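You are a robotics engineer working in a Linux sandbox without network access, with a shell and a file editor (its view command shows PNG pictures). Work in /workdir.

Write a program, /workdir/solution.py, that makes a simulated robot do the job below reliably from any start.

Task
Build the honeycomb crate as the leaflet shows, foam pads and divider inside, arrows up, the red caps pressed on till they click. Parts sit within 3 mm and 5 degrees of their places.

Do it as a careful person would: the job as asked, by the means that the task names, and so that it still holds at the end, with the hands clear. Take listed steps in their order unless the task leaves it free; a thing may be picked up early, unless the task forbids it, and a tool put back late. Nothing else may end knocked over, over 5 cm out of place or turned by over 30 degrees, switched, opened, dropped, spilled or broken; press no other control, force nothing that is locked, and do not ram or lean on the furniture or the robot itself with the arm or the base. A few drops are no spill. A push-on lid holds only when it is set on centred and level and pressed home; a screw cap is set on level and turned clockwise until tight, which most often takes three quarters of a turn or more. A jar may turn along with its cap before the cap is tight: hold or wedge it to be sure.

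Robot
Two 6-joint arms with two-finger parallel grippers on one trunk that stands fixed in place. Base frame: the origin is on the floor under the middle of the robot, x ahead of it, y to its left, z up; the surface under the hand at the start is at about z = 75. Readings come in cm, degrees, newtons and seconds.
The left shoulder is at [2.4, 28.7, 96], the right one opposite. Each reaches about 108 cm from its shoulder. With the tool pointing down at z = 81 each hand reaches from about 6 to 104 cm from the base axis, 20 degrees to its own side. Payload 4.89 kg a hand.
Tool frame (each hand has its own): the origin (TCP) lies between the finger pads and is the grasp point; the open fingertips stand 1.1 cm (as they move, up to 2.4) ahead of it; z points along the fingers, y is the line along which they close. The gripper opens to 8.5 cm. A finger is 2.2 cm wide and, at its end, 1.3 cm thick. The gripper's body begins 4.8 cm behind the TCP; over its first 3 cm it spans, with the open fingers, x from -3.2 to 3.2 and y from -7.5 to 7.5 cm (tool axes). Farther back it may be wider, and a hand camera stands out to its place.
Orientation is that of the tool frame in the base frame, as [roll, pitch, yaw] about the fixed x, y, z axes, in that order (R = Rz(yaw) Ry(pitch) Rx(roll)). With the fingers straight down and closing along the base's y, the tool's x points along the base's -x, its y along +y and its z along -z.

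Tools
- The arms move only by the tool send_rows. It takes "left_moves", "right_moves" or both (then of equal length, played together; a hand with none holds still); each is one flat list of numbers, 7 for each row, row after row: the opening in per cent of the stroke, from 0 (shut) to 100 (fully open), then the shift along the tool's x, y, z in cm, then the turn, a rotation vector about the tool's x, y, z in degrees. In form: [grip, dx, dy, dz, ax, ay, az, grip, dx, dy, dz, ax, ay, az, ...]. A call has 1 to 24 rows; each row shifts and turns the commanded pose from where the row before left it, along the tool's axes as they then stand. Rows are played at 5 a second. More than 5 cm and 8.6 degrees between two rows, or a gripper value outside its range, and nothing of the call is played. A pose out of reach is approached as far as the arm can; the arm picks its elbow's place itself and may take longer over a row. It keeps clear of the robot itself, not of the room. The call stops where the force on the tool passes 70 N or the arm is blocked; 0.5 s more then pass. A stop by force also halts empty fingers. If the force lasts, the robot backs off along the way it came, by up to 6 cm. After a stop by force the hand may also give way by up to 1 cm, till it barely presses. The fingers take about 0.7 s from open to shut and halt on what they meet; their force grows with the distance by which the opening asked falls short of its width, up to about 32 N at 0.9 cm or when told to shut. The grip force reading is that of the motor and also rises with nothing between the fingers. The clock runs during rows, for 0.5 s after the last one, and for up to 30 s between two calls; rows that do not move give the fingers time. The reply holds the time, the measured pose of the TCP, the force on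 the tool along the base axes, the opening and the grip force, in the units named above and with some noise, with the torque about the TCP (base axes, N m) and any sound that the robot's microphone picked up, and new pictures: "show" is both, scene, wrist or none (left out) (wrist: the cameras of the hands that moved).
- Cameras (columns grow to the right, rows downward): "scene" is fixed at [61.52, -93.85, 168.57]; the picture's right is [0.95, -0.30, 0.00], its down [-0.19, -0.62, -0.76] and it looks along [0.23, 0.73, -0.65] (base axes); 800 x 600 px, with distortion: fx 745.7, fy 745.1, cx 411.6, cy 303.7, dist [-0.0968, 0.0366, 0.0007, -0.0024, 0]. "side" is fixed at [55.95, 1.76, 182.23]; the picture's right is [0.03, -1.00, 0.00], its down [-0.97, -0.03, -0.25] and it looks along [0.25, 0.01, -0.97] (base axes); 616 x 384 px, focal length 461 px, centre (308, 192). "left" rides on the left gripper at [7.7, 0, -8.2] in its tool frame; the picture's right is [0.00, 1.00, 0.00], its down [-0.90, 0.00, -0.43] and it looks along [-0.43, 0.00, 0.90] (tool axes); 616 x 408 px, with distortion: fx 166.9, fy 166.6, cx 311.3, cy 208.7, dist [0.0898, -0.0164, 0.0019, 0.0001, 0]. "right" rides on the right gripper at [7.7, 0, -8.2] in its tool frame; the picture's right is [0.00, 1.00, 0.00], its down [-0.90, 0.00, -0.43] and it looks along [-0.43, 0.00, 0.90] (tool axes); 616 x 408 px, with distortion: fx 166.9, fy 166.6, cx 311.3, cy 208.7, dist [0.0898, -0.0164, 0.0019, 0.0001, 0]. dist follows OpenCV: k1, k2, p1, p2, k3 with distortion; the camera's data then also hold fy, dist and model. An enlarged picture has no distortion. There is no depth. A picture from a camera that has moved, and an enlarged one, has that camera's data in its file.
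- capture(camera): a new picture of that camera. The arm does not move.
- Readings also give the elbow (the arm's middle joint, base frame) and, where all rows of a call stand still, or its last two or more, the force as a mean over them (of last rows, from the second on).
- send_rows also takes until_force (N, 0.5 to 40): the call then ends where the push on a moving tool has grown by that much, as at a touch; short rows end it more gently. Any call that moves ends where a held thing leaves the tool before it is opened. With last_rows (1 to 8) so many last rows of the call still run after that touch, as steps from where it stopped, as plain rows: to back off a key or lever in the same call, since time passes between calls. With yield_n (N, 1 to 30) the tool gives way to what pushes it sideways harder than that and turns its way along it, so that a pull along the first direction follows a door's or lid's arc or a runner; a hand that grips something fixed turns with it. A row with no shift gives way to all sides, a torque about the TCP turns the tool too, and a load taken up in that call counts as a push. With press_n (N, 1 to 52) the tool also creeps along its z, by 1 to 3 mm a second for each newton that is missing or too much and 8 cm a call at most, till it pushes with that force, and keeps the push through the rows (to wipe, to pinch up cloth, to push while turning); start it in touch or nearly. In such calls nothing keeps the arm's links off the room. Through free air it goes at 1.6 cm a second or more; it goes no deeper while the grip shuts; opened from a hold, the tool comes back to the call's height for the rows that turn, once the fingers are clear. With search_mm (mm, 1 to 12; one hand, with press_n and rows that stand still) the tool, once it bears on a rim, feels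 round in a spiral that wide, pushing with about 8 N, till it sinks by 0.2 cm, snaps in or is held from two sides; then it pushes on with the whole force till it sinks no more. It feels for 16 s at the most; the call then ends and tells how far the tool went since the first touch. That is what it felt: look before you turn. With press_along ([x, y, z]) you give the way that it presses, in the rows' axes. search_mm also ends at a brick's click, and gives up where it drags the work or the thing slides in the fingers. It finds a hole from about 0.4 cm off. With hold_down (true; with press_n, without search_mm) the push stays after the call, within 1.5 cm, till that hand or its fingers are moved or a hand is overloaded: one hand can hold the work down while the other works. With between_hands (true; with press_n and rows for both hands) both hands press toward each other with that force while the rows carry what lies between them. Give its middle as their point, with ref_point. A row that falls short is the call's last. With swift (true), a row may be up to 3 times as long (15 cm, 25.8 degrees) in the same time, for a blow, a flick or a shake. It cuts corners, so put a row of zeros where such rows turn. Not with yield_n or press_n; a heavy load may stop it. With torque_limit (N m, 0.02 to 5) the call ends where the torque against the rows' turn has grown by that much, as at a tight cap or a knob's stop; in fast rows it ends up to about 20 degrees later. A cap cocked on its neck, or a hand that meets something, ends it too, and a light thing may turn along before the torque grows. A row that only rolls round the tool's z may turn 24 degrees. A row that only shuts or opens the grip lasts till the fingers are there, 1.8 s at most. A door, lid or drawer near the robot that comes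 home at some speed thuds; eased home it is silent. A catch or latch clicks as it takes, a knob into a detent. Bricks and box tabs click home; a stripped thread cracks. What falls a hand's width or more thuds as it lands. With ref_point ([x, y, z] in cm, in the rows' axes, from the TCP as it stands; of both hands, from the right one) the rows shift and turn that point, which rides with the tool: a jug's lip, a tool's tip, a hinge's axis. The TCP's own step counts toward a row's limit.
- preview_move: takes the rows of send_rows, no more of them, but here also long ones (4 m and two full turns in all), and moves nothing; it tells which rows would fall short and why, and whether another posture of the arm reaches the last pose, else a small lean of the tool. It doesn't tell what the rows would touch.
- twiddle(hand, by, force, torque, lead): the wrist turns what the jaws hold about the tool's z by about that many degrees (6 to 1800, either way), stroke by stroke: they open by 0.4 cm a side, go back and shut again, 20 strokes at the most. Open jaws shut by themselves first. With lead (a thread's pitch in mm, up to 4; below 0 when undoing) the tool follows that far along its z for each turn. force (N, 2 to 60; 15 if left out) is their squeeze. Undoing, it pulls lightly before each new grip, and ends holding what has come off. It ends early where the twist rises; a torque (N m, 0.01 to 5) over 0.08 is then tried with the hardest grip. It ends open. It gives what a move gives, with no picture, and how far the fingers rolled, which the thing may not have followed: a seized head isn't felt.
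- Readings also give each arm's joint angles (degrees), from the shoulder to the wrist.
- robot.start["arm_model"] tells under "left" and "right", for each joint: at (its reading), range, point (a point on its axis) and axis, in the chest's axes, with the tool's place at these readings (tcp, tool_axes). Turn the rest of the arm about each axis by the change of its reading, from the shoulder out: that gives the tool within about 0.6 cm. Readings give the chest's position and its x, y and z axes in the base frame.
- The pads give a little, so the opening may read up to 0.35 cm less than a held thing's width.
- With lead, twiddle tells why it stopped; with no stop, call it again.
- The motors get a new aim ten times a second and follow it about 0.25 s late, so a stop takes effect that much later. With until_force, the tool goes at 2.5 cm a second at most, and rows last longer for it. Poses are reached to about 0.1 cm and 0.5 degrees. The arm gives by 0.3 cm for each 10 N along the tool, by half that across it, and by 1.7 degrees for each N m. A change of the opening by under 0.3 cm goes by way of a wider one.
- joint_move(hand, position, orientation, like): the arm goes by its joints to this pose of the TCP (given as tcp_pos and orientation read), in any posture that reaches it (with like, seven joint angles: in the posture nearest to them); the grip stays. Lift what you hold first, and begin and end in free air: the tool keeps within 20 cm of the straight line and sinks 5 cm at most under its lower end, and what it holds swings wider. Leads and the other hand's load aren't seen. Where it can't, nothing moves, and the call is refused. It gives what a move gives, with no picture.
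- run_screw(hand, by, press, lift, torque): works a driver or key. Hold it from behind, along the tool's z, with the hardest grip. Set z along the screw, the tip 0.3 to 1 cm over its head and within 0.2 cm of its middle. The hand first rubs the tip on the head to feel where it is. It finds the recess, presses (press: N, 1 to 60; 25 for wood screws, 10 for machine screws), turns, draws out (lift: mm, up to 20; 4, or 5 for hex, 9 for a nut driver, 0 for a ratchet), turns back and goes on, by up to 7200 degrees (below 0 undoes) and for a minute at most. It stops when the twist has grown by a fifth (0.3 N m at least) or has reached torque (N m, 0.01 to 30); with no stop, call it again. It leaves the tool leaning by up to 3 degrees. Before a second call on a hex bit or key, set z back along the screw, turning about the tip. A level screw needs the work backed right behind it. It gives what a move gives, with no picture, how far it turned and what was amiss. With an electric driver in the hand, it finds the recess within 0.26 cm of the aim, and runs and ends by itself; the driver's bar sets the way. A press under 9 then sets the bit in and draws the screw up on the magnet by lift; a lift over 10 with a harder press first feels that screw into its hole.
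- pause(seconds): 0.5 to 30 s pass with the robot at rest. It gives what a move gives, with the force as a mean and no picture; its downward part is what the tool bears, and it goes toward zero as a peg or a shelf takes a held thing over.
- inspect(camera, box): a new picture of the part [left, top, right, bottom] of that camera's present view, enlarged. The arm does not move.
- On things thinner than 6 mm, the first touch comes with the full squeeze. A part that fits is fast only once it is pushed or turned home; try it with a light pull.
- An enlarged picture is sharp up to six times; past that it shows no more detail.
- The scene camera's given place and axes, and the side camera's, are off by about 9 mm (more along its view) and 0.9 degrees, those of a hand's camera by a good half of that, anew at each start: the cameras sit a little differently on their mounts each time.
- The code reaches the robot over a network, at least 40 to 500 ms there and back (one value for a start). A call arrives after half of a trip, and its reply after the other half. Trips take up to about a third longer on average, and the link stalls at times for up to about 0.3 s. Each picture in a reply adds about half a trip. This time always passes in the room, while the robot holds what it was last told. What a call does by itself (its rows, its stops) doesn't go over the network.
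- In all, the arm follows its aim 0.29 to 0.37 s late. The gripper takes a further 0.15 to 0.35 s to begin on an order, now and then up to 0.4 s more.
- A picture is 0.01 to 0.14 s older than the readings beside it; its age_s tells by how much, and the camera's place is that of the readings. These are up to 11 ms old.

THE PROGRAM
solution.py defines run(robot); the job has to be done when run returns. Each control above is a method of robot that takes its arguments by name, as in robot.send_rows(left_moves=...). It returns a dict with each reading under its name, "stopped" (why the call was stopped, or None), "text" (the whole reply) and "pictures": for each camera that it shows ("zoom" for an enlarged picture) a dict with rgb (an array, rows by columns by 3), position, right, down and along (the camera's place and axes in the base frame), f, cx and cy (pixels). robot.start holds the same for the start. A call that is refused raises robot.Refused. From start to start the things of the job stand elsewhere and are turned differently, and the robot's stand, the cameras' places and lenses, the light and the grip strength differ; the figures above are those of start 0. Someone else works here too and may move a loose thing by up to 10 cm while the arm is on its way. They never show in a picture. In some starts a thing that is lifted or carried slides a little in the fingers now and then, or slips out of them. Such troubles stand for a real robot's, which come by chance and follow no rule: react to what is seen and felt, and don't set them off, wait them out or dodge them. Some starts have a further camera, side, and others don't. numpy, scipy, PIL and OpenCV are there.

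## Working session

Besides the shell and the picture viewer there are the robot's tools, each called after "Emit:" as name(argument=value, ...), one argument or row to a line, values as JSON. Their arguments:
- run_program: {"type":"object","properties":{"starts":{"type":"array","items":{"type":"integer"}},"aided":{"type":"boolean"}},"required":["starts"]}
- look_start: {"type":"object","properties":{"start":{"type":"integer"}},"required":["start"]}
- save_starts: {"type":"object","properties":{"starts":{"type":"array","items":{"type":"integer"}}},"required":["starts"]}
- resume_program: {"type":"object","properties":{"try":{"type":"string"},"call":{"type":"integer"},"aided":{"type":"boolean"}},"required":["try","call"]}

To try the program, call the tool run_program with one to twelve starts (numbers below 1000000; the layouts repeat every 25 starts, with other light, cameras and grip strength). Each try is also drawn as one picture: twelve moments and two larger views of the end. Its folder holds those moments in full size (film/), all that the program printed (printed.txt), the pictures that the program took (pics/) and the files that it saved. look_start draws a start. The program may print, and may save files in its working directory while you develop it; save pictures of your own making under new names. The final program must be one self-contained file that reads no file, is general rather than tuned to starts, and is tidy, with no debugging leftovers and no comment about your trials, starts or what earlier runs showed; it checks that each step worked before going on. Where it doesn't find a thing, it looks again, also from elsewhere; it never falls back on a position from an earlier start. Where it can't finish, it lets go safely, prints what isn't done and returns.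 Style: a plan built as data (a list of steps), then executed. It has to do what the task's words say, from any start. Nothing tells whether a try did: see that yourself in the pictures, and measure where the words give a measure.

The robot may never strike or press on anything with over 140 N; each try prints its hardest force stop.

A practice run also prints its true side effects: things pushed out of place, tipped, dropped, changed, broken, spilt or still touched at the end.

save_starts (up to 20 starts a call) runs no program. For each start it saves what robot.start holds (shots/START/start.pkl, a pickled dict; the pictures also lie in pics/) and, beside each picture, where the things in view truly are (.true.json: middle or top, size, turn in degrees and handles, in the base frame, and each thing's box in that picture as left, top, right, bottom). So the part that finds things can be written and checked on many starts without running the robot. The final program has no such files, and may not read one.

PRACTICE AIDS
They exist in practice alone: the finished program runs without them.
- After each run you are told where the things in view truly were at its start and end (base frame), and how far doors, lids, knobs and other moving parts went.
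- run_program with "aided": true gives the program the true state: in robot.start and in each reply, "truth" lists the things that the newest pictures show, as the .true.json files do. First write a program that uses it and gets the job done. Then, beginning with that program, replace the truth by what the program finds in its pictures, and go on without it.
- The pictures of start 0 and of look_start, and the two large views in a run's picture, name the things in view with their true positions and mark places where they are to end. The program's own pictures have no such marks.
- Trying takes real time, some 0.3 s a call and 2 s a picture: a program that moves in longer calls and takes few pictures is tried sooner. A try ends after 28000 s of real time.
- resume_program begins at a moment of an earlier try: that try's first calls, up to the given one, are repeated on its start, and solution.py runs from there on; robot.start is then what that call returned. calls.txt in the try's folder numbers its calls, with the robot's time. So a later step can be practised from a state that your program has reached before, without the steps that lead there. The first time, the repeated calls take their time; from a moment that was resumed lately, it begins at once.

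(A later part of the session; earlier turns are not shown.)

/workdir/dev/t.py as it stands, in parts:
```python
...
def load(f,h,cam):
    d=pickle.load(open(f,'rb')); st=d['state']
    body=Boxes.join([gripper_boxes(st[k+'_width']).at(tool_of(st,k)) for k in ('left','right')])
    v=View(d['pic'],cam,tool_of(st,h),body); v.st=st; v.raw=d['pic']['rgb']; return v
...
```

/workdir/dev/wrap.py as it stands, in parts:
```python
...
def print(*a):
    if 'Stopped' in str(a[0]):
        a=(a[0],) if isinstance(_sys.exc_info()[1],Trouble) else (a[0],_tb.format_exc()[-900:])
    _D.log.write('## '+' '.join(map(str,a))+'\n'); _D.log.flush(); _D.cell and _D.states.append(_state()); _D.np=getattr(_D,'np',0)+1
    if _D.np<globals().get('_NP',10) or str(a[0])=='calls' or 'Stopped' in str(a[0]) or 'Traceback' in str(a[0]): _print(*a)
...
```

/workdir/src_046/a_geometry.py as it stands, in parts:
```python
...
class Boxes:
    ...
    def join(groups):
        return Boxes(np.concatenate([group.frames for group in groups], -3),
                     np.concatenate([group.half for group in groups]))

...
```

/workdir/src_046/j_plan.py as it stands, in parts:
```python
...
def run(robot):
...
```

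```bash
cd /workdir; ls runs/047_start160 runs/047_start160/film | head -40; python3 dev/ends.py 047; cat dev/ends.py
```

```text
runs/047_start160:
calls.txt
film
film.png
pics
printed.txt
solution.py

runs/047_start160/film:
00_0s.png
01_47s.png
02_78s.png
03_144s.png
04_218s.png
05_281s.png
06_396s.png
07_488s.png
08_677s.png
09_930s.png
10_1033s.png
11_1159s.png
import sys,glob,cv2,numpy as np
ims=[]
for d in sorted(glob.glob(f'/workdir/runs/{sys.argv[1]}_start*')):
    f=sorted(glob.glob(d+'/film/*.png'))[-1]; im=cv2.imread(f)
    h=cv2.cvtColor(im,cv2.COLOR_BGR2HSV); m=((h[...,0]<6)|(h[...,0]>174))&(h[...,1]>140)&(h[...,2]>70)
    ys,xs=np.nonzero(m); cx,cy=int(np.median(xs)),int(np.median(ys))+35
    p=cv2.copyMakeBorder(im,150,150,150,150,cv2.BORDER_CONSTANT)[cy+50:cy+250,cx+50:cx+250]
    p=cv2.resize(p,(300,300),interpolation=cv2.INTER_CUBIC); cv2.putText(p,d.split('start')[-1],(4,18),0,0.6,(0,255,255),2); ims.append(p)
while len(ims)%4: ims.append(0*ims[0])
cv2.imwrite('/tmp/ends.png',np.vstack([np.hstack(ims[i:i+4]) for i in range(0,len(ims),4)]))
```

View /tmp/ends.png

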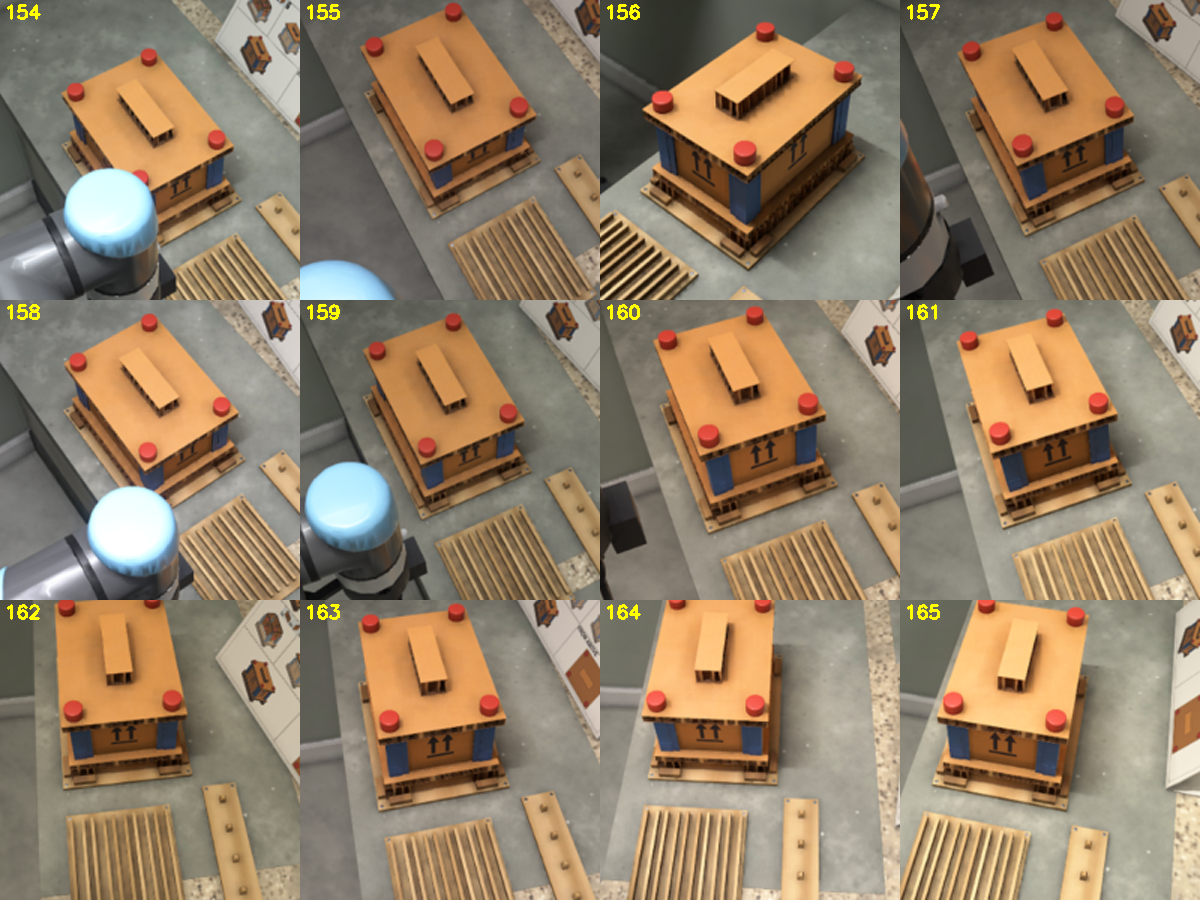

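```bash
cd /workdir; cat > /tmp/py.py <<'E'
import sys,pickle,glob,numpy as np
first=True
allv=[]
for d in sorted(glob.glob('/workdir/runs/0[34]*_*')):
    try: r=pickle.load(open(d+'/rec.pkl','rb'))
    except Exception: continue
    hist={}
    for v in r['views']:
        t=v['truth'] or []; t=t['things'] if isinstance(t,dict) else t
        lid=[x for x in t if x['name']=='crate lid' and abs(x['centre'][2]-92.5)<.3]
        nw=sum(1 for x in t if 'wall' in x['name'] and abs(x['centre'][2]-85.3)<.3 and x['centre'][1]>-10)
        for x in t:
            if x['name']=='corner post' and abs(x['centre'][2]-86.6)<.2:
                if first: print(x); first=False
                k=(x['centre'][0]>75,x['centre'][1]>4)
                y=x.get('yaw',x.get('turn'))
                e=(y+45)%90-45
                hist.setdefault(k,[]).append((v['call'],e,nw,bool(lid)))
    for k,h in hist.items():
        allv.append((d[-12:],k,h[0][1],h[-1][1],h[-1][2],h[-1][3],max(abs(a[1]) for a in h)))
print(len(allv))
f=np.array([a[2] for a in allv]); l=np.array([a[3] for a in allv if a[5]])
print('first',np.histogram(np.abs(f),[0,.5,1.5,2.5,3.5,4.5,5.5,10,45])[0])
print('last',np.histogram(np.abs(l),[0,.5,1.5,2.5,3.5,4.5,5.5,10,45])[0])
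for a in allv:
    if a[6]>=3: print(a)
E
python3 /tmp/py.py; sed -n 1,140p src/b_parts.py
```

```text
{'name': 'corner post', 'centre': [68.6, 14.0, 86.6], 'size': [3.1, 3.1, 12.7], 'yaw': -90.0, 'tilt': 0, 'foot_top_z': [80.3, 93.0]}
325
first [249  74   1   0   0   0   0   1]
last [132  52  18   6   0   0   0   0]
('/031_start65', (False, True), 0.0, -1.0, 4, True, 4.0)
('/031_start67', (True, False), -1.0, 0.0, 4, True, 4.0)
('/035_start71', (True, False), -43.0, -43.0, 0, False, 43.0)
('/035_start72', (True, True), 0.0, -1.0, 1, False, 4.0)
('/035_start72', (True, False), -1.0, 0.0, 1, False, 4.0)
('/035_start73', (True, False), 0.0, 2.0, 3, True, 5.0)
('/035_start77', (True, True), 1.0, -20.0, 0, False, 20.0)
('/035_start77', (False, False), 0.0, -19.0, 0, False, 19.0)
('/035_start77', (True, False), 0.0, -20.0, 0, False, 20.0)
('/035_start79', (False, False), 1.0, -3.0, 2, True, 3.0)
('/040_start80', (False, False), 1.0, 0.0, 3, True, 3.0)
('/040_start80', (True, False), 0.0, 0.0, 3, True, 4.0)
('/040_start88', (True, False), 0.0, -2.0, 4, True, 3.0)
('/040_start89', (True, False), 0.0, -2.0, 4, True, 4.0)
('041_start101', (True, True), 1.0, 0.0, 4, True, 3.0)
('041_start101', (True, False), 1.0, 0.0, 4, True, 3.0)
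('041_start102', (False, False), 1.0, 0.0, 4, True, 4.0)
('/041_start92', (False, False), 1.0, 0.0, 4, True, 3.0)
('/041_start92', (True, False), 0.0, -3.0, 4, True, 3.0)
('/041_start95', (False, False), 1.0, 0.0, 4, True, 4.0)
('/041_start96', (False, False), 0.0, 0.0, 4, True, 3.0)
('/041_start97', (False, True), 0.0, 1.0, 4, True, 3.0)
('043_start116', (True, True), 0.0, 0.0, 4, True, 4.0)
('043_start116', (False, False), 0.0, 2.0, 4, True, 3.0)
('043_start119', (False, False), 0.0, 2.0, 2, False, 3.0)
('043_start122', (False, True), 0.0, 1.0, 3, False, 3.0)
('043_start122', (True, False), 0.0, -4.0, 3, False, 4.0)
('043_start124', (True, True), 0.0, -3.0, 4, True, 4.0)
('043_start125', (True, True), 0.0, -2.0, 4, True, 4.0)
('044_start128', (False, True), 1.0, -3.0, 4, True, 3.0)
('044_start128', (False, False), 0.0, 0.0, 4, True, 3.0)
('044_start133', (True, False), 0.0, -3.0, 4, True, 4.0)
('044_start136', (False, False), 0.0, 1.0, 4, True, 3.0)
('044_start136', (True, False), 0.0, 0.0, 4, True, 4.0)
('044_start138', (True, True), 0.0, -3.0, 4, True, 4.0)
('044_start138', (False, False), 0.0, 0.0, 4, True, 4.0)
('044_start138', (True, False), 0.0, 0.0, 4, True, 4.0)
# ---------------------------------------------------------------- the kit

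DECK_HEIGHT = 5.3           # top of the base above the bench
HOLDER_HEIGHT = 0.8         # the rack's and the post holder's floor above the bench
PEG_X, PEG_Y = 10.5, 7.2    # the pegs, from the middle of the base
PEG_HEIGHT = 2.4
RAIL_HEIGHT = 1.6           # of the base's rails
RACK_HEIGHT = 1.2           # of the rack's rails
WALL_HEIGHT = 9.95
PIN_TOP = 12.7
LID_THICKNESS = 1.5
PAD_OFFSET = 3.7


def block(x0, x1, y0, y1, z0, z1):
    return list(itertools.product((x0, x1), (y0, y1), (z0, z1)))


def barrel(*rings, sides=24):
    """A round body from rings of radius and height."""
    angles = np.arange(sides) * 2 * math.pi / sides
    return [(r * math.cos(a), r * math.sin(a), z) for r, z in rings for a in angles]


def outline(corners, normal):
    """The lines of a figure that is drawn on a face."""
    return [(a, b, normal) for a, b in zip(corners, corners[1:] + corners[:1])]


def square(x, y, half, z):
    return [(x + i * half, y + j * half, z) for i, j in ((1, 1), (-1, 1), (-1, -1), (1, -1))]


class Shape:
    """A kind of part: points on its edges and faces to see it by, and boxes to keep clear of."""

    def __init__(self, name, colour, bodies, solids, spacing, lines=(), turns=2):
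        self.name, self.colour, self.turns = name, colour, turns
        self.solids, self.core = Boxes.spanning(*solids), Boxes.spanning(solids[0])
        self.foot = Boxes.spanning((*solids[0][:5], min(solids[0][5], 3)))
        self.hulls = [ConvexHull(np.array(body, float)) for body in bodies]
        self.vertices = np.concatenate([hull.points for hull in self.hulls])
        low, high = self.vertices.min(0), self.vertices.max(0)
        self.middle, self.size = (low + high) / 2, high - low
        self.radius = np.linalg.norm(self.size) / 2
        edges = [edge for hull in self.hulls for edge in self.edges_of(hull)]
        edges += [(np.array(a), np.array(b), normal, normal, True) for a, b, normal in lines]
        samples = []
        for a, b, left, right, sharp in edges:
            count = max(1, round(np.linalg.norm(b - a) / spacing))
            samples += [np.r_[a + (b - a) * (i + 0.5) / count, unit(b - a), left, right, sharp]
                        for i in range(count)]
        samples = RANDOM.permutation(samples)
        self.points, self.along, self.left, self.right = np.split(samples[:, :12], 4, axis=1)
        self.sharp, self.drawn = samples[:, 12] > 0, (self.left == self.right).all(1)
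        self.coats = [self.coat(colour, 56)]
        self.halo = None        # points around a bright part, where the pictures are darker
        self.marks = None       # dark and light points, and their normals, that tell up from down
        self.proof = 0.78, 0.5  # the shares of edges and colour by which it is surely known

    @staticmethod
    def edges_of(hull):
        for face, neighbours in enumerate(hull.neighbors):
            for other in neighbours[neighbours > face]:
                left, right = hull.equations[[face, other], :3]
                if left @ right < 0.9999:
                    a, b = hull.points[np.intersect1d(*hull.simplices[[face, other]])]
                    yield a, b, left, right, left @ right < 0.4

    def coat(self, colour, count, weight=lambda at, normal: 1):
        """A colour, with points on the faces that have it, and their normals."""
        corners = np.concatenate([hull.points[hull.simplices] for hull in self.hulls])
        normals = np.concatenate([hull.equations[:, :3] for hull in self.hulls])
        sides = corners[:, 1:] - corners[:, :1]
        area = np.linalg.norm(np.cross(sides[:, 0], sides[:, 1]), axis=1)
        area *= weight(corners.mean(1), normals)
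        faces = np.searchsorted(area.cumsum(), (np.arange(count) + 0.5) / count * area.sum())
        points = np.einsum('nk,nkj->nj', RANDOM.dirichlet((1, 1, 1), count), corners[faces])
        return colour, points, normals[faces]

    def alike(self, pose):
        """The pose and those that look the same."""
        return pose @ spun(self.turns)

    def tipped(self, pose, *angles):
        """The pose turned about the part's middle."""
        return pose @ shift(*self.middle) @ turn(*angles) @ shift(*-self.middle)

    def upright(self, pose):
        return self.tipped(pose, 180) if pose[2, 2] < 0 else pose

    def lying(self, attitude):
        """The pose in which the part, so turned, stands on the floor with its middle over 0."""
        x, y, _ = apply(attitude, self.middle)
        return shift(-x, -y, -apply(attitude, self.vertices)[:, 2].min()) @ attitude

    def sits(self, pose, goal):
        """Whether the part is as low and as level at the pose as at the goal."""
        height = apply(pose, self.middle)[2] - apply(goal, self.middle)[2]
        return height < 0.35 and tilt_of(inv(goal) @ pose) < max(4, 25 / self.radius)

    def distances(self, poses, pose):
        """How far the part's corners are, at each of the poses, from where they are at one."""
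        corners = np.c_[self.solids.corners()[0], np.ones(8)].T
        return np.min([np.linalg.norm((poses - same)[:, :3] @ corners, axis=1).max(1)
                       for same in self.alike(pose)], axis=0)

    def laid_along(self, frames, count):
        """For each frame, so many random poses with one of the part's edges along its x."""
        edges = inv(framed(self.points, self.along)[~self.drawn]).astype(np.float32)
        rolls = twist(np.outer(np.arange(0, 360, 2), (0, 0, 0, 1, 0, 0)))
        rolls = np.r_[rolls, rolls @ turn(z=180)].astype(np.float32)
        frames = frames.astype(np.float32).repeat(count, 0)
        return frames @ RANDOM.choice(rolls, len(frames)) @ RANDOM.choice(edges, len(frames))

    def hides(self, eye, points):
        """Which of its own points the shape hides from an eye given in its own frame."""
        hidden = np.zeros(len(points), bool)
        for hull in self.hulls:
            normals, offsets = hull.equations[:, :3], hull.equations[:, 3] + 0.02
            rate = (points - eye) @ normals.T + 1e-12
            cross = -(normals @ eye + offsets) / rate
            enter = np.where(rate < 0, cross, 0).max(1)
            hidden |= enter < np.where(rate > 0, cross, 1).min(1).clip(max=1)
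        return hidden


def make_base():
    pegs = [(x * PEG_X - 0.54, x * PEG_X + 0.54, y * PEG_Y - 0.54, y * PEG_Y + 0.54, 0, 2.0)
            for x, y in SIGNS]
    rails = [(-7, 7, 0.57 * side, 0.86 * side, 0, RAIL_HEIGHT) for side in (1, -1)]
    bodies = [block(-12.5, 12.5, -9.2, 9.2, -0.02, 0)]
    bodies += [block(*rail[:5], 1.25) + block(-7, 7, 0.94 * rail[3], *rail[3:]) for rail in rails]
    bodies += [block(*peg) + square(x * PEG_X, y * PEG_Y, 0.32, PEG_HEIGHT)
               for peg, (x, y) in zip(pegs, SIGNS)]
    solids = [(-12.5, 12.5, -9.2, 9.2, -DECK_HEIGHT, 0), (-14, 14, -10.7, 10.7, -DECK_HEIGHT, -3)]
    solids += rails + [peg[:5] + (PEG_HEIGHT,) for peg in pegs]
    shape = Shape('base', 'card', bodies, solids, 0.6)
    shape.coats = [shape.coat('card', 32, lambda at, normal: (at[:, 2] < 0.1) * normal[:, 2] > 0)]
    return shape
```

```bash
cd /workdir; cat > /tmp/py2.py <<'E'
import sys,pickle,glob,numpy as np
for name in ['035_start73','044_start138','043_start122','044_start133','041_start92','043_start124']:
    r=pickle.load(open(f'/workdir/runs/{name}/rec.pkl','rb'))
    hist={}
    for v in r['views']:
        t=v['truth'] or []; t=t['things'] if isinstance(t,dict) else t
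        for x in t:
            if x['name']=='corner post' and abs(x['centre'][2]-86.6)<.2:
                k=(x['centre'][0]>75,x['centre'][1]>4)
                e=int((x['yaw']+45)%90-45)
                h=hist.setdefault(k,[])
                if not h or h[-1][1]!=e: h.append((v['call'],e))
    print(name)
    for k,h in hist.items(): print('  ',k,' '.join(f'{c}:{e}' for c,e in h))
    import subprocess; print(subprocess.run(['dev/sm.sh',name],capture_output=True,text=True).stdout.replace('\n',' ')[:900])
E
python3 /tmp/py2.py; sed -n 140,242p src/b_parts.py
```

```text
035_start73
   (False, True) 273:-1 293:0 394:-1 442:0 528:1 575:0
   (True, True) 293:0 575:2
   (False, False) 312:0 335:-1 459:0 476:-1 528:0 575:1
   (True, False) 335:0 442:1 459:4 528:5 575:2
[0:] [1:32] [2:59] [3:79]    95: ## DROP pad row 13    95: ## the pad slipped out of the fingers; trying again [4:141]    193: ## DROP cap row 4    193: ## the cap slipped out of the fingers; trying again [5:245] [6:272] [7:292] [8:311] [9:334]    348: ## DROP divider row 1    348: ## the divider slipped out of the fingers; trying again [10:393] [11:402]    441:    hold long wall True 0.76 5.6 SLID [12:458]    473: ## DROP long wall row 15    473: ## the long wall slipped out of the fingers; trying again [13:527] [14:534] [15:574]    585: ##   #585 right [72.74, -6.72, 109.96] [-0.1  0.3 -0.3]  ['heard: thud']    587: ## DROP short wall row 14    587: ## the short wall slipped out of the fingers; trying again    610: ## no hand can get at the short wall; trying again    610: ## no hand can get at the short wall; trying again    610: ## no hand can get at the short wall; trying again    6
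044_start138
   (False, True) 216:1 267:0 289:1 454:0 599:1
   (True, True) 245:0 267:-1 289:0 532:-4 599:-3
   (False, False) 267:0 454:4 532:1 568:0
   (True, False) 289:0 420:4 548:1 568:0
[0:] [1:32] [2:67] [3:85] [4:107] [5:192] [6:215] [7:244] [8:266] [9:288] [10:381] [11:390] [12:419] [13:453] [14:462]    474: ##   #474 right [74.57, -5.2, 105.67] [-0.6 -0.7  0.6]  ['heard: thud']    476: ## DROP short wall row 14    476: ## the short wall slipped out of the fingers; trying again [15:531]    547:    hold short wall True 0.82 4.5 SLID [16:567] [17:576] [18:598] [19:623] [20:644] [21:664] [22:685]    697: ## calls 697 pictures 170 cpu 202 clock 1502.5 wall 1404 threads 2 
043_start122
   (False, True) 214:0 367:3 741:1
   (True, True) 234:0 335:1 367:0 741:-1 753:0
   (False, False) 255:1 367:0
   (True, False) 277:0 335:2 390:0 741:-1 753:-4
[0:] [1:32] [2:66] [3:92] [4:113] [5:191] [6:213] [7:233] [8:254] [9:276] [10:296] [11:305] [12:334] [13:366] [14:375]    386: ##   #386 right [75.88, -16.49, 104.2] [ 0.5 -1.1 -0.2]  ['heard: thud']    388: ## DROP short wall row 24    388: ## the short wall slipped out of the fingers; trying again    428: ##   #428 right [75.37, -10.54, 105.47] [-0.2  0.2 -0.6]  ['heard: thud']    430: ## DROP short wall row 13    430: ## the short wall slipped out of the fingers; trying again [15:740]    815: ## e 2426, in dislodge    815: ## calls 815 pictures 226 cpu 744 clock 2287.4 wall 3000 threads 2 
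044_start133
   (False, True) 200:0
   (True, True) 256:0
   (False, False) 278:-1 338:0 596:1 625:0
   (True, False) 338:0 524:1 564:0 596:-4 625:-3
[0:] [1:32] [2:61] [3:81] [4:100] [5:176] [6:199]    208: ##   #208 right [85.72, -11.45, 100.14] [ 0.7 -2.  -0.1] stopped in row 14 (right hand): the held thing left t    208: ## the post slipped out of the fingers; trying again [7:255] [8:277]    287: ## the post slipped out of the fingers; trying again [9:337] [10:357] [11:367]    410: ##   #410 right [81.49, -9.39, 106.73] [0.1 0.2 0.2]  ['heard: thud']    412: ## DROP long wall row 9    412: ## the long wall slipped out of the fingers; trying again [12:461]    467: ## the long wall is not where it was; trying again [13:523] [14:531] [15:563] [16:595] [17:604] [18:624] [19:645] [20:665]    677:    hold cap True 0.09 39.1 SLID [21:688] [22:713]    724: ## calls 724 pictures 194 cpu 307 clock 1829.0 wall 1684 threads 2 
041_start92
   (False, True) 197:0
   (True, True) 218:1 317:0 382:-1 409:0
   (False, False) 239:1 346:3 382:1 409:0
   (True, False) 260:0 409:-3
[0:] [1:32] [2:59] [3:78] [4:98] [5:174] [6:196] [7:217] [8:238] [9:259] [10:282] [11:290] [12:316] [13:345] [14:353] [15:381] [16:408] [17:416] [18:435] [19:455] [20:474] [21:496] [22:520]    527: ## The crate is built.    530: ## calls 530 pictures 138 cpu 91 clock 995.7 wall 901 threads 2 
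043_start124
   (False, True) 194:0 895:1
   (True, True) 218:0 465:-4 869:-3
   (False, False) 239:0 346:2 440:0 869:1
   (True, False) 260:0 869:-2 895:-1
[0:] [1:32] [2:59] [3:78] [4:98] [5:172] [6:193] [7:217] [8:238] [9:259] [10:281] [11:289] [12:316] [13:345] [14:354]    367: ## DROP short wall row 24    367: ## the short wall slipped out of the fingers; trying again    439:    hold short wall True 2.47 14.8 SLID [15:464]    476: ##   #476 right [75.55, -20.59, 105.35] [-0.5 -0.7  0.1]  ['heard: thud']    478: ## DROP short wall row 13    478: ## the short wall slipped out of the fingers; trying again [16:868] [17:877] [18:894] [19:916]    926: ##   #926 left [81.89, 14.91, 98.33] [ 0.7  0.3 -0.2]  ['heard: thud']    928: ## DROP cap row 12    928: ## the cap slipped out of the fingers; trying again    936: ## ate    936: ## calls 937 pictures 265 cpu 676 clock 2795.1 wall 3010 threads 2 
    return shape


def make_post():
    """Its channels open toward +x and +y."""
    core = (-1, 1, -1, 1, 0, WALL_HEIGHT)
    bodies = [block(*core), barrel((0.5, WALL_HEIGHT), (0.5, 12.2), (0.28, PIN_TOP), sides=16)]
    for side in (1, -1):
        section = [(0.6, 0), (0.85, 0), (0.85, WALL_HEIGHT), (0.78, WALL_HEIGHT), (0.6, 9.35)]
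        flange = [(out, side * across, z) for out in (1, 2.1) for across, z in section]
        bodies += [flange, [(y, x, z) for x, y, z in flange]]
    solids = [core, (-0.5, 0.5, -0.5, 0.5, WALL_HEIGHT, PIN_TOP),
              (1, 2.1, -0.85, 0.85, 0, WALL_HEIGHT), (-0.85, 0.85, 1, 2.1, 0, WALL_HEIGHT)]
    return Shape('post', 'blue', bodies, solids, 0.6, turns=1)


def make_board(name, colour, length, height, lines=()):
    span = (-length / 2, length / 2, -0.5, 0.5, 0, height)
    shape = Shape(name, 'card', [block(*span)], [span], 0.5, lines)
    shape.coats = [shape.coat(colour, 28, lambda at, normal: np.abs(normal[:, 1])),
                   shape.coat('card', 28, lambda at, normal: 1 - np.abs(normal[:, 1]))]
    shape.proof = 0.82, 0.5
    return shape


def make_wall(name, length):
    """A board with two arrows over a bar printed on both faces."""
    half = [(0.28, 3.7), (0.28, 6.35), (0.88, 6.35)]
    arrow = [*half, (0, 8.15), *[(-x, z) for x, z in half[::-1]]]
    figures = [[(x + aside, z) for x, z in arrow] for aside in (1.1, -1.1)]
    figures += [[(2.08, 2.8), (2.08, 3.33), (-2.08, 3.33), (-2.08, 2.8)]]
    lines = [line for figure in figures for side in (1, -1)
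             for line in outline([(x, 0.5 * side, z) for x, z in figure], (0, side, 0))]
    shape = make_board(name, 'card', length, WALL_HEIGHT, lines)
    ink = np.array([(x, y, z) for y in (0.5, -0.5) for x, z in
                    ((1.1, 7.45), (-1.1, 7.45), (0, 3.06), (1.85, 3.06), (-1.85, 3.06))])
    shape.marks = ink, ink * (1, 1, -1) + WALL_HEIGHT * UP, ink * (0, 2, 0)
    return shape


def make_lid():
    plate = (-12.5, 12.5, -9.2, 9.2, 0, LID_THICKNESS)
    handle = (-6, 6, -2, 2, LID_THICKNESS, 4.5)
    holes = [line for x, y in SIGNS
             for line in outline(square(x * PEG_X, y * PEG_Y, 0.62, LID_THICKNESS), UP)]
    return Shape('lid', 'card', [block(*plate), block(*handle)], [plate, handle], 0.6, holes)


def make_pad():
    plan = [(6.83, 2.4), (7.69, 2.12), (7.98, 1.25)]
    rings = [(0.1, 0.0), (0.0, 0.4), (0.0, 1.6), (0.09, 1.95)]
    body = [(i * (x - inset), j * (y - inset), z)
            for x, y in plan for inset, z in rings for i, j in SIGNS]
    shape = Shape('pad', 'pale', [body], [(-8, 8, -2.4, 2.4, 0, 2)], 0.4)
    shape.coats = [shape.coat('pale', 24, lambda at, normal: np.abs(normal[:, 2]))]
    shape.halo = np.array([(x, y, 1) for x in range(-7, 8, 2) for y in (3.8, -3.8)]
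                          + [(x, y, 1) for x in (9.4, -9.4) for y in (-1.5, 0, 1.5)])
    shape.sharp[:], shape.proof = False, (0.62, 0.85)
    return shape


def make_cap():
    body = barrel((1.39, 0), (1.39, 1.73), (1.2, 1.8))
    hole = outline(barrel((0.58, 0), sides=12), -UP)
    shape = Shape('cap', 'red', [body], [(-1.3, 1.3, -1.3, 1.3, 0, 1.8)], 0.25, hole, turns=24)
    shape.core = shape.foot = Boxes.spanning((-0.98, 0.98, -0.98, 0.98, 0, 1.8))
    ring = np.array(barrel((1, 0), sides=6))
    shape.marks = 0.25 * ring, ring, np.tile(-UP, (6, 1))
    return shape


BASE, POST, LID, PAD, CAP = make_base(), make_post(), make_lid(), make_pad(), make_cap()
DIVIDER = make_board('divider', 'pale', 19.6, 8.5)
LONG_WALL, SHORT_WALL = make_wall('long wall', 18.9), make_wall('short wall', 12.3)
BOARDS = (DIVIDER, LONG_WALL, SHORT_WALL)
STANDING = (POST, *BOARDS)  # these wait upright, in a holder and a rack


# ---------------------------------------------------------------- the robot's body

CAMERA = shift(7.7, 0, -8.2) @ turn(y=-25.47) @ turn(z=90)


def fingertip(opening):
    """How far the fingertips stand ahead of the TCP."""
    return math.sqrt(5.7 ** 2 - (opening / 2 - 0.6) ** 2) - 3.3


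def gripper_boxes(opening):
    face, tip = opening / 2, fingertip(opening)
    swing = math.degrees(math.asin((face - 0.6) / 5.7))
    finger = Boxes.join([
        Boxes.spanning((-1.1, 1.1, face, face + 0.72, tip - 3.75, tip),
                       (-0.9, 0.9, face, face + 1.3, tip - 3.75, tip - 0.9),
                       (-1.4, 1.4, face, face + 3.1, tip - 5.0, tip - 3.35),
                       (-1.4, 1.4, 4.3, 7.5, -9, -3.4)),
        Boxes.spanning((-1.8, 1.8, -0.5, 0.6, 0, 6)).at(shift(0, 1.32, -7.2) @ turn(x=-swing))])
    body = Boxes.spanning((-2, 2, -3.4, 3.4, -5.9, -4.8), (-3.2, 3.2, -4.3, 4.3, -8, -5.9),
                          (-3.7, 3.7, -3.7, 3.7, -29, -8), (-5.6, 0, -2, 2, -12.3, -8.1))
    housing = Boxes.spanning((-2.3, 2.3, -1.3, 1.3, -3.2, -0.2)).at(CAMERA)
    return Boxes.join([finger, finger.at(turn(z=180)), body, housing])
```

```bash
cd /workdir; python3 - <<'E'
import ast,re,collections
src=open('solution.py').read(); tree=ast.parse(src)
names=collections.Counter()
for n in ast.walk(tree):
    if isinstance(n,ast.Name) and isinstance(n.ctx,ast.Load): names[n.id]+=1
    if isinstance(n,ast.Attribute) and isinstance(n.ctx,ast.Load): names[n.attr]+=1
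for n in ast.walk(tree):
    if isinstance(n,(ast.FunctionDef,ast.ClassDef)) and not names[n.name] and not n.name.startswith('__'): print('unused def',n.name)
    if isinstance(n,ast.Name) and isinstance(n.ctx,ast.Store) and not names[n.id]: print('unused name',n.id,n.lineno)
    if isinstance(n,ast.Attribute) and isinstance(n.ctx,ast.Store) and not names[n.attr]: print('unused attr',n.attr,n.lineno)
    if isinstance(n,(ast.Import,ast.ImportFrom)):
        for a in n.names:
            if not names[(a.asname or a.name).split('.')[0]]: print('unused import',a.name)
    if isinstance(n,ast.FunctionDef):
        loads={m.id for m in ast.walk(n) if isinstance(m,ast.Name) and isinstance(m.ctx,ast.Load)}
        for a in n.args.args:
            if a.arg not in loads and a.arg!='self': print('unused arg',n.name,a.arg)
        for m in ast.walk(n):
            if isinstance(m,ast.Name) and isinstance(m.ctx,ast.Store) and m.id not in loads and m.id!='_': print('unused local',n.name,m.id)
E
sed -n 1,40p solution.py; grep -n "print(" solution.py; cmp solution.py dev/final_047.py
```

```text
unused def run
unused name _ 1779
unused name _ 1002
unused name _ 1079
unused name _ 1416
unused name _ 1483
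unused name _ 1598
unused name _ 276
unused name _ 914
unused name _ 944
unused name _ 1549
unused name _ 2381
unused name _ 2422
unused name _ 2435
unused name _ 2608
unused name _ 1487
unused name _ 1871
unused name _ 2400
unused name _ 2478
unused name _ 2478
unused name _ 2478
unused name _ 632
unused name _ 639
unused name _ 651
unused name _ 651
unused name _ 700
unused name _ 1052
unused name _ 1053
unused name _ 1053
unused name _ 1876
unused name _ 728
"""Builds the honeycomb crate: pads, posts, divider, walls, lid and caps, in the leaflet's order.

The parts are found by fitting their drawn shapes to the pictures of the hand cameras, which are
first calibrated on the crate's base. Lengths are in cm, angles in degrees, forces in N.
"""
import itertools
import math
import os
from contextlib import suppress
from dataclasses import dataclass, field, replace
from functools import cached_property

os.environ.setdefault('OPENBLAS_NUM_THREADS', '1')

import cv2
import numpy as np
from scipy.ndimage import gaussian_filter1d
from scipy.optimize import least_squares
from scipy.spatial import ConvexHull
from scipy.spatial.transform import Rotation

RANDOM = np.random.default_rng(0)
UP = np.array([0.0, 0.0, 1.0])
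SIGNS = list(itertools.product((1, -1), repeat=2))


class Trouble(Exception):
    """Something did not go as planned: the message says what, and the weight how gravely."""

    def __init__(self, message, weight=1):
        super().__init__(message)
        self.weight = weight


class Blocked(Trouble):
    """A hand does not get to where it is sent."""


# ---------------------------------------------------------------- frames and boxes

2525:                print(f'{trouble}; trying again')
2566:            print(trouble)
2612:            print(f'Stopped: {trouble}. Not done:', '; '.join(step[0] for step in PLAN[number:]))
2615:        print('The crate is built.')
```

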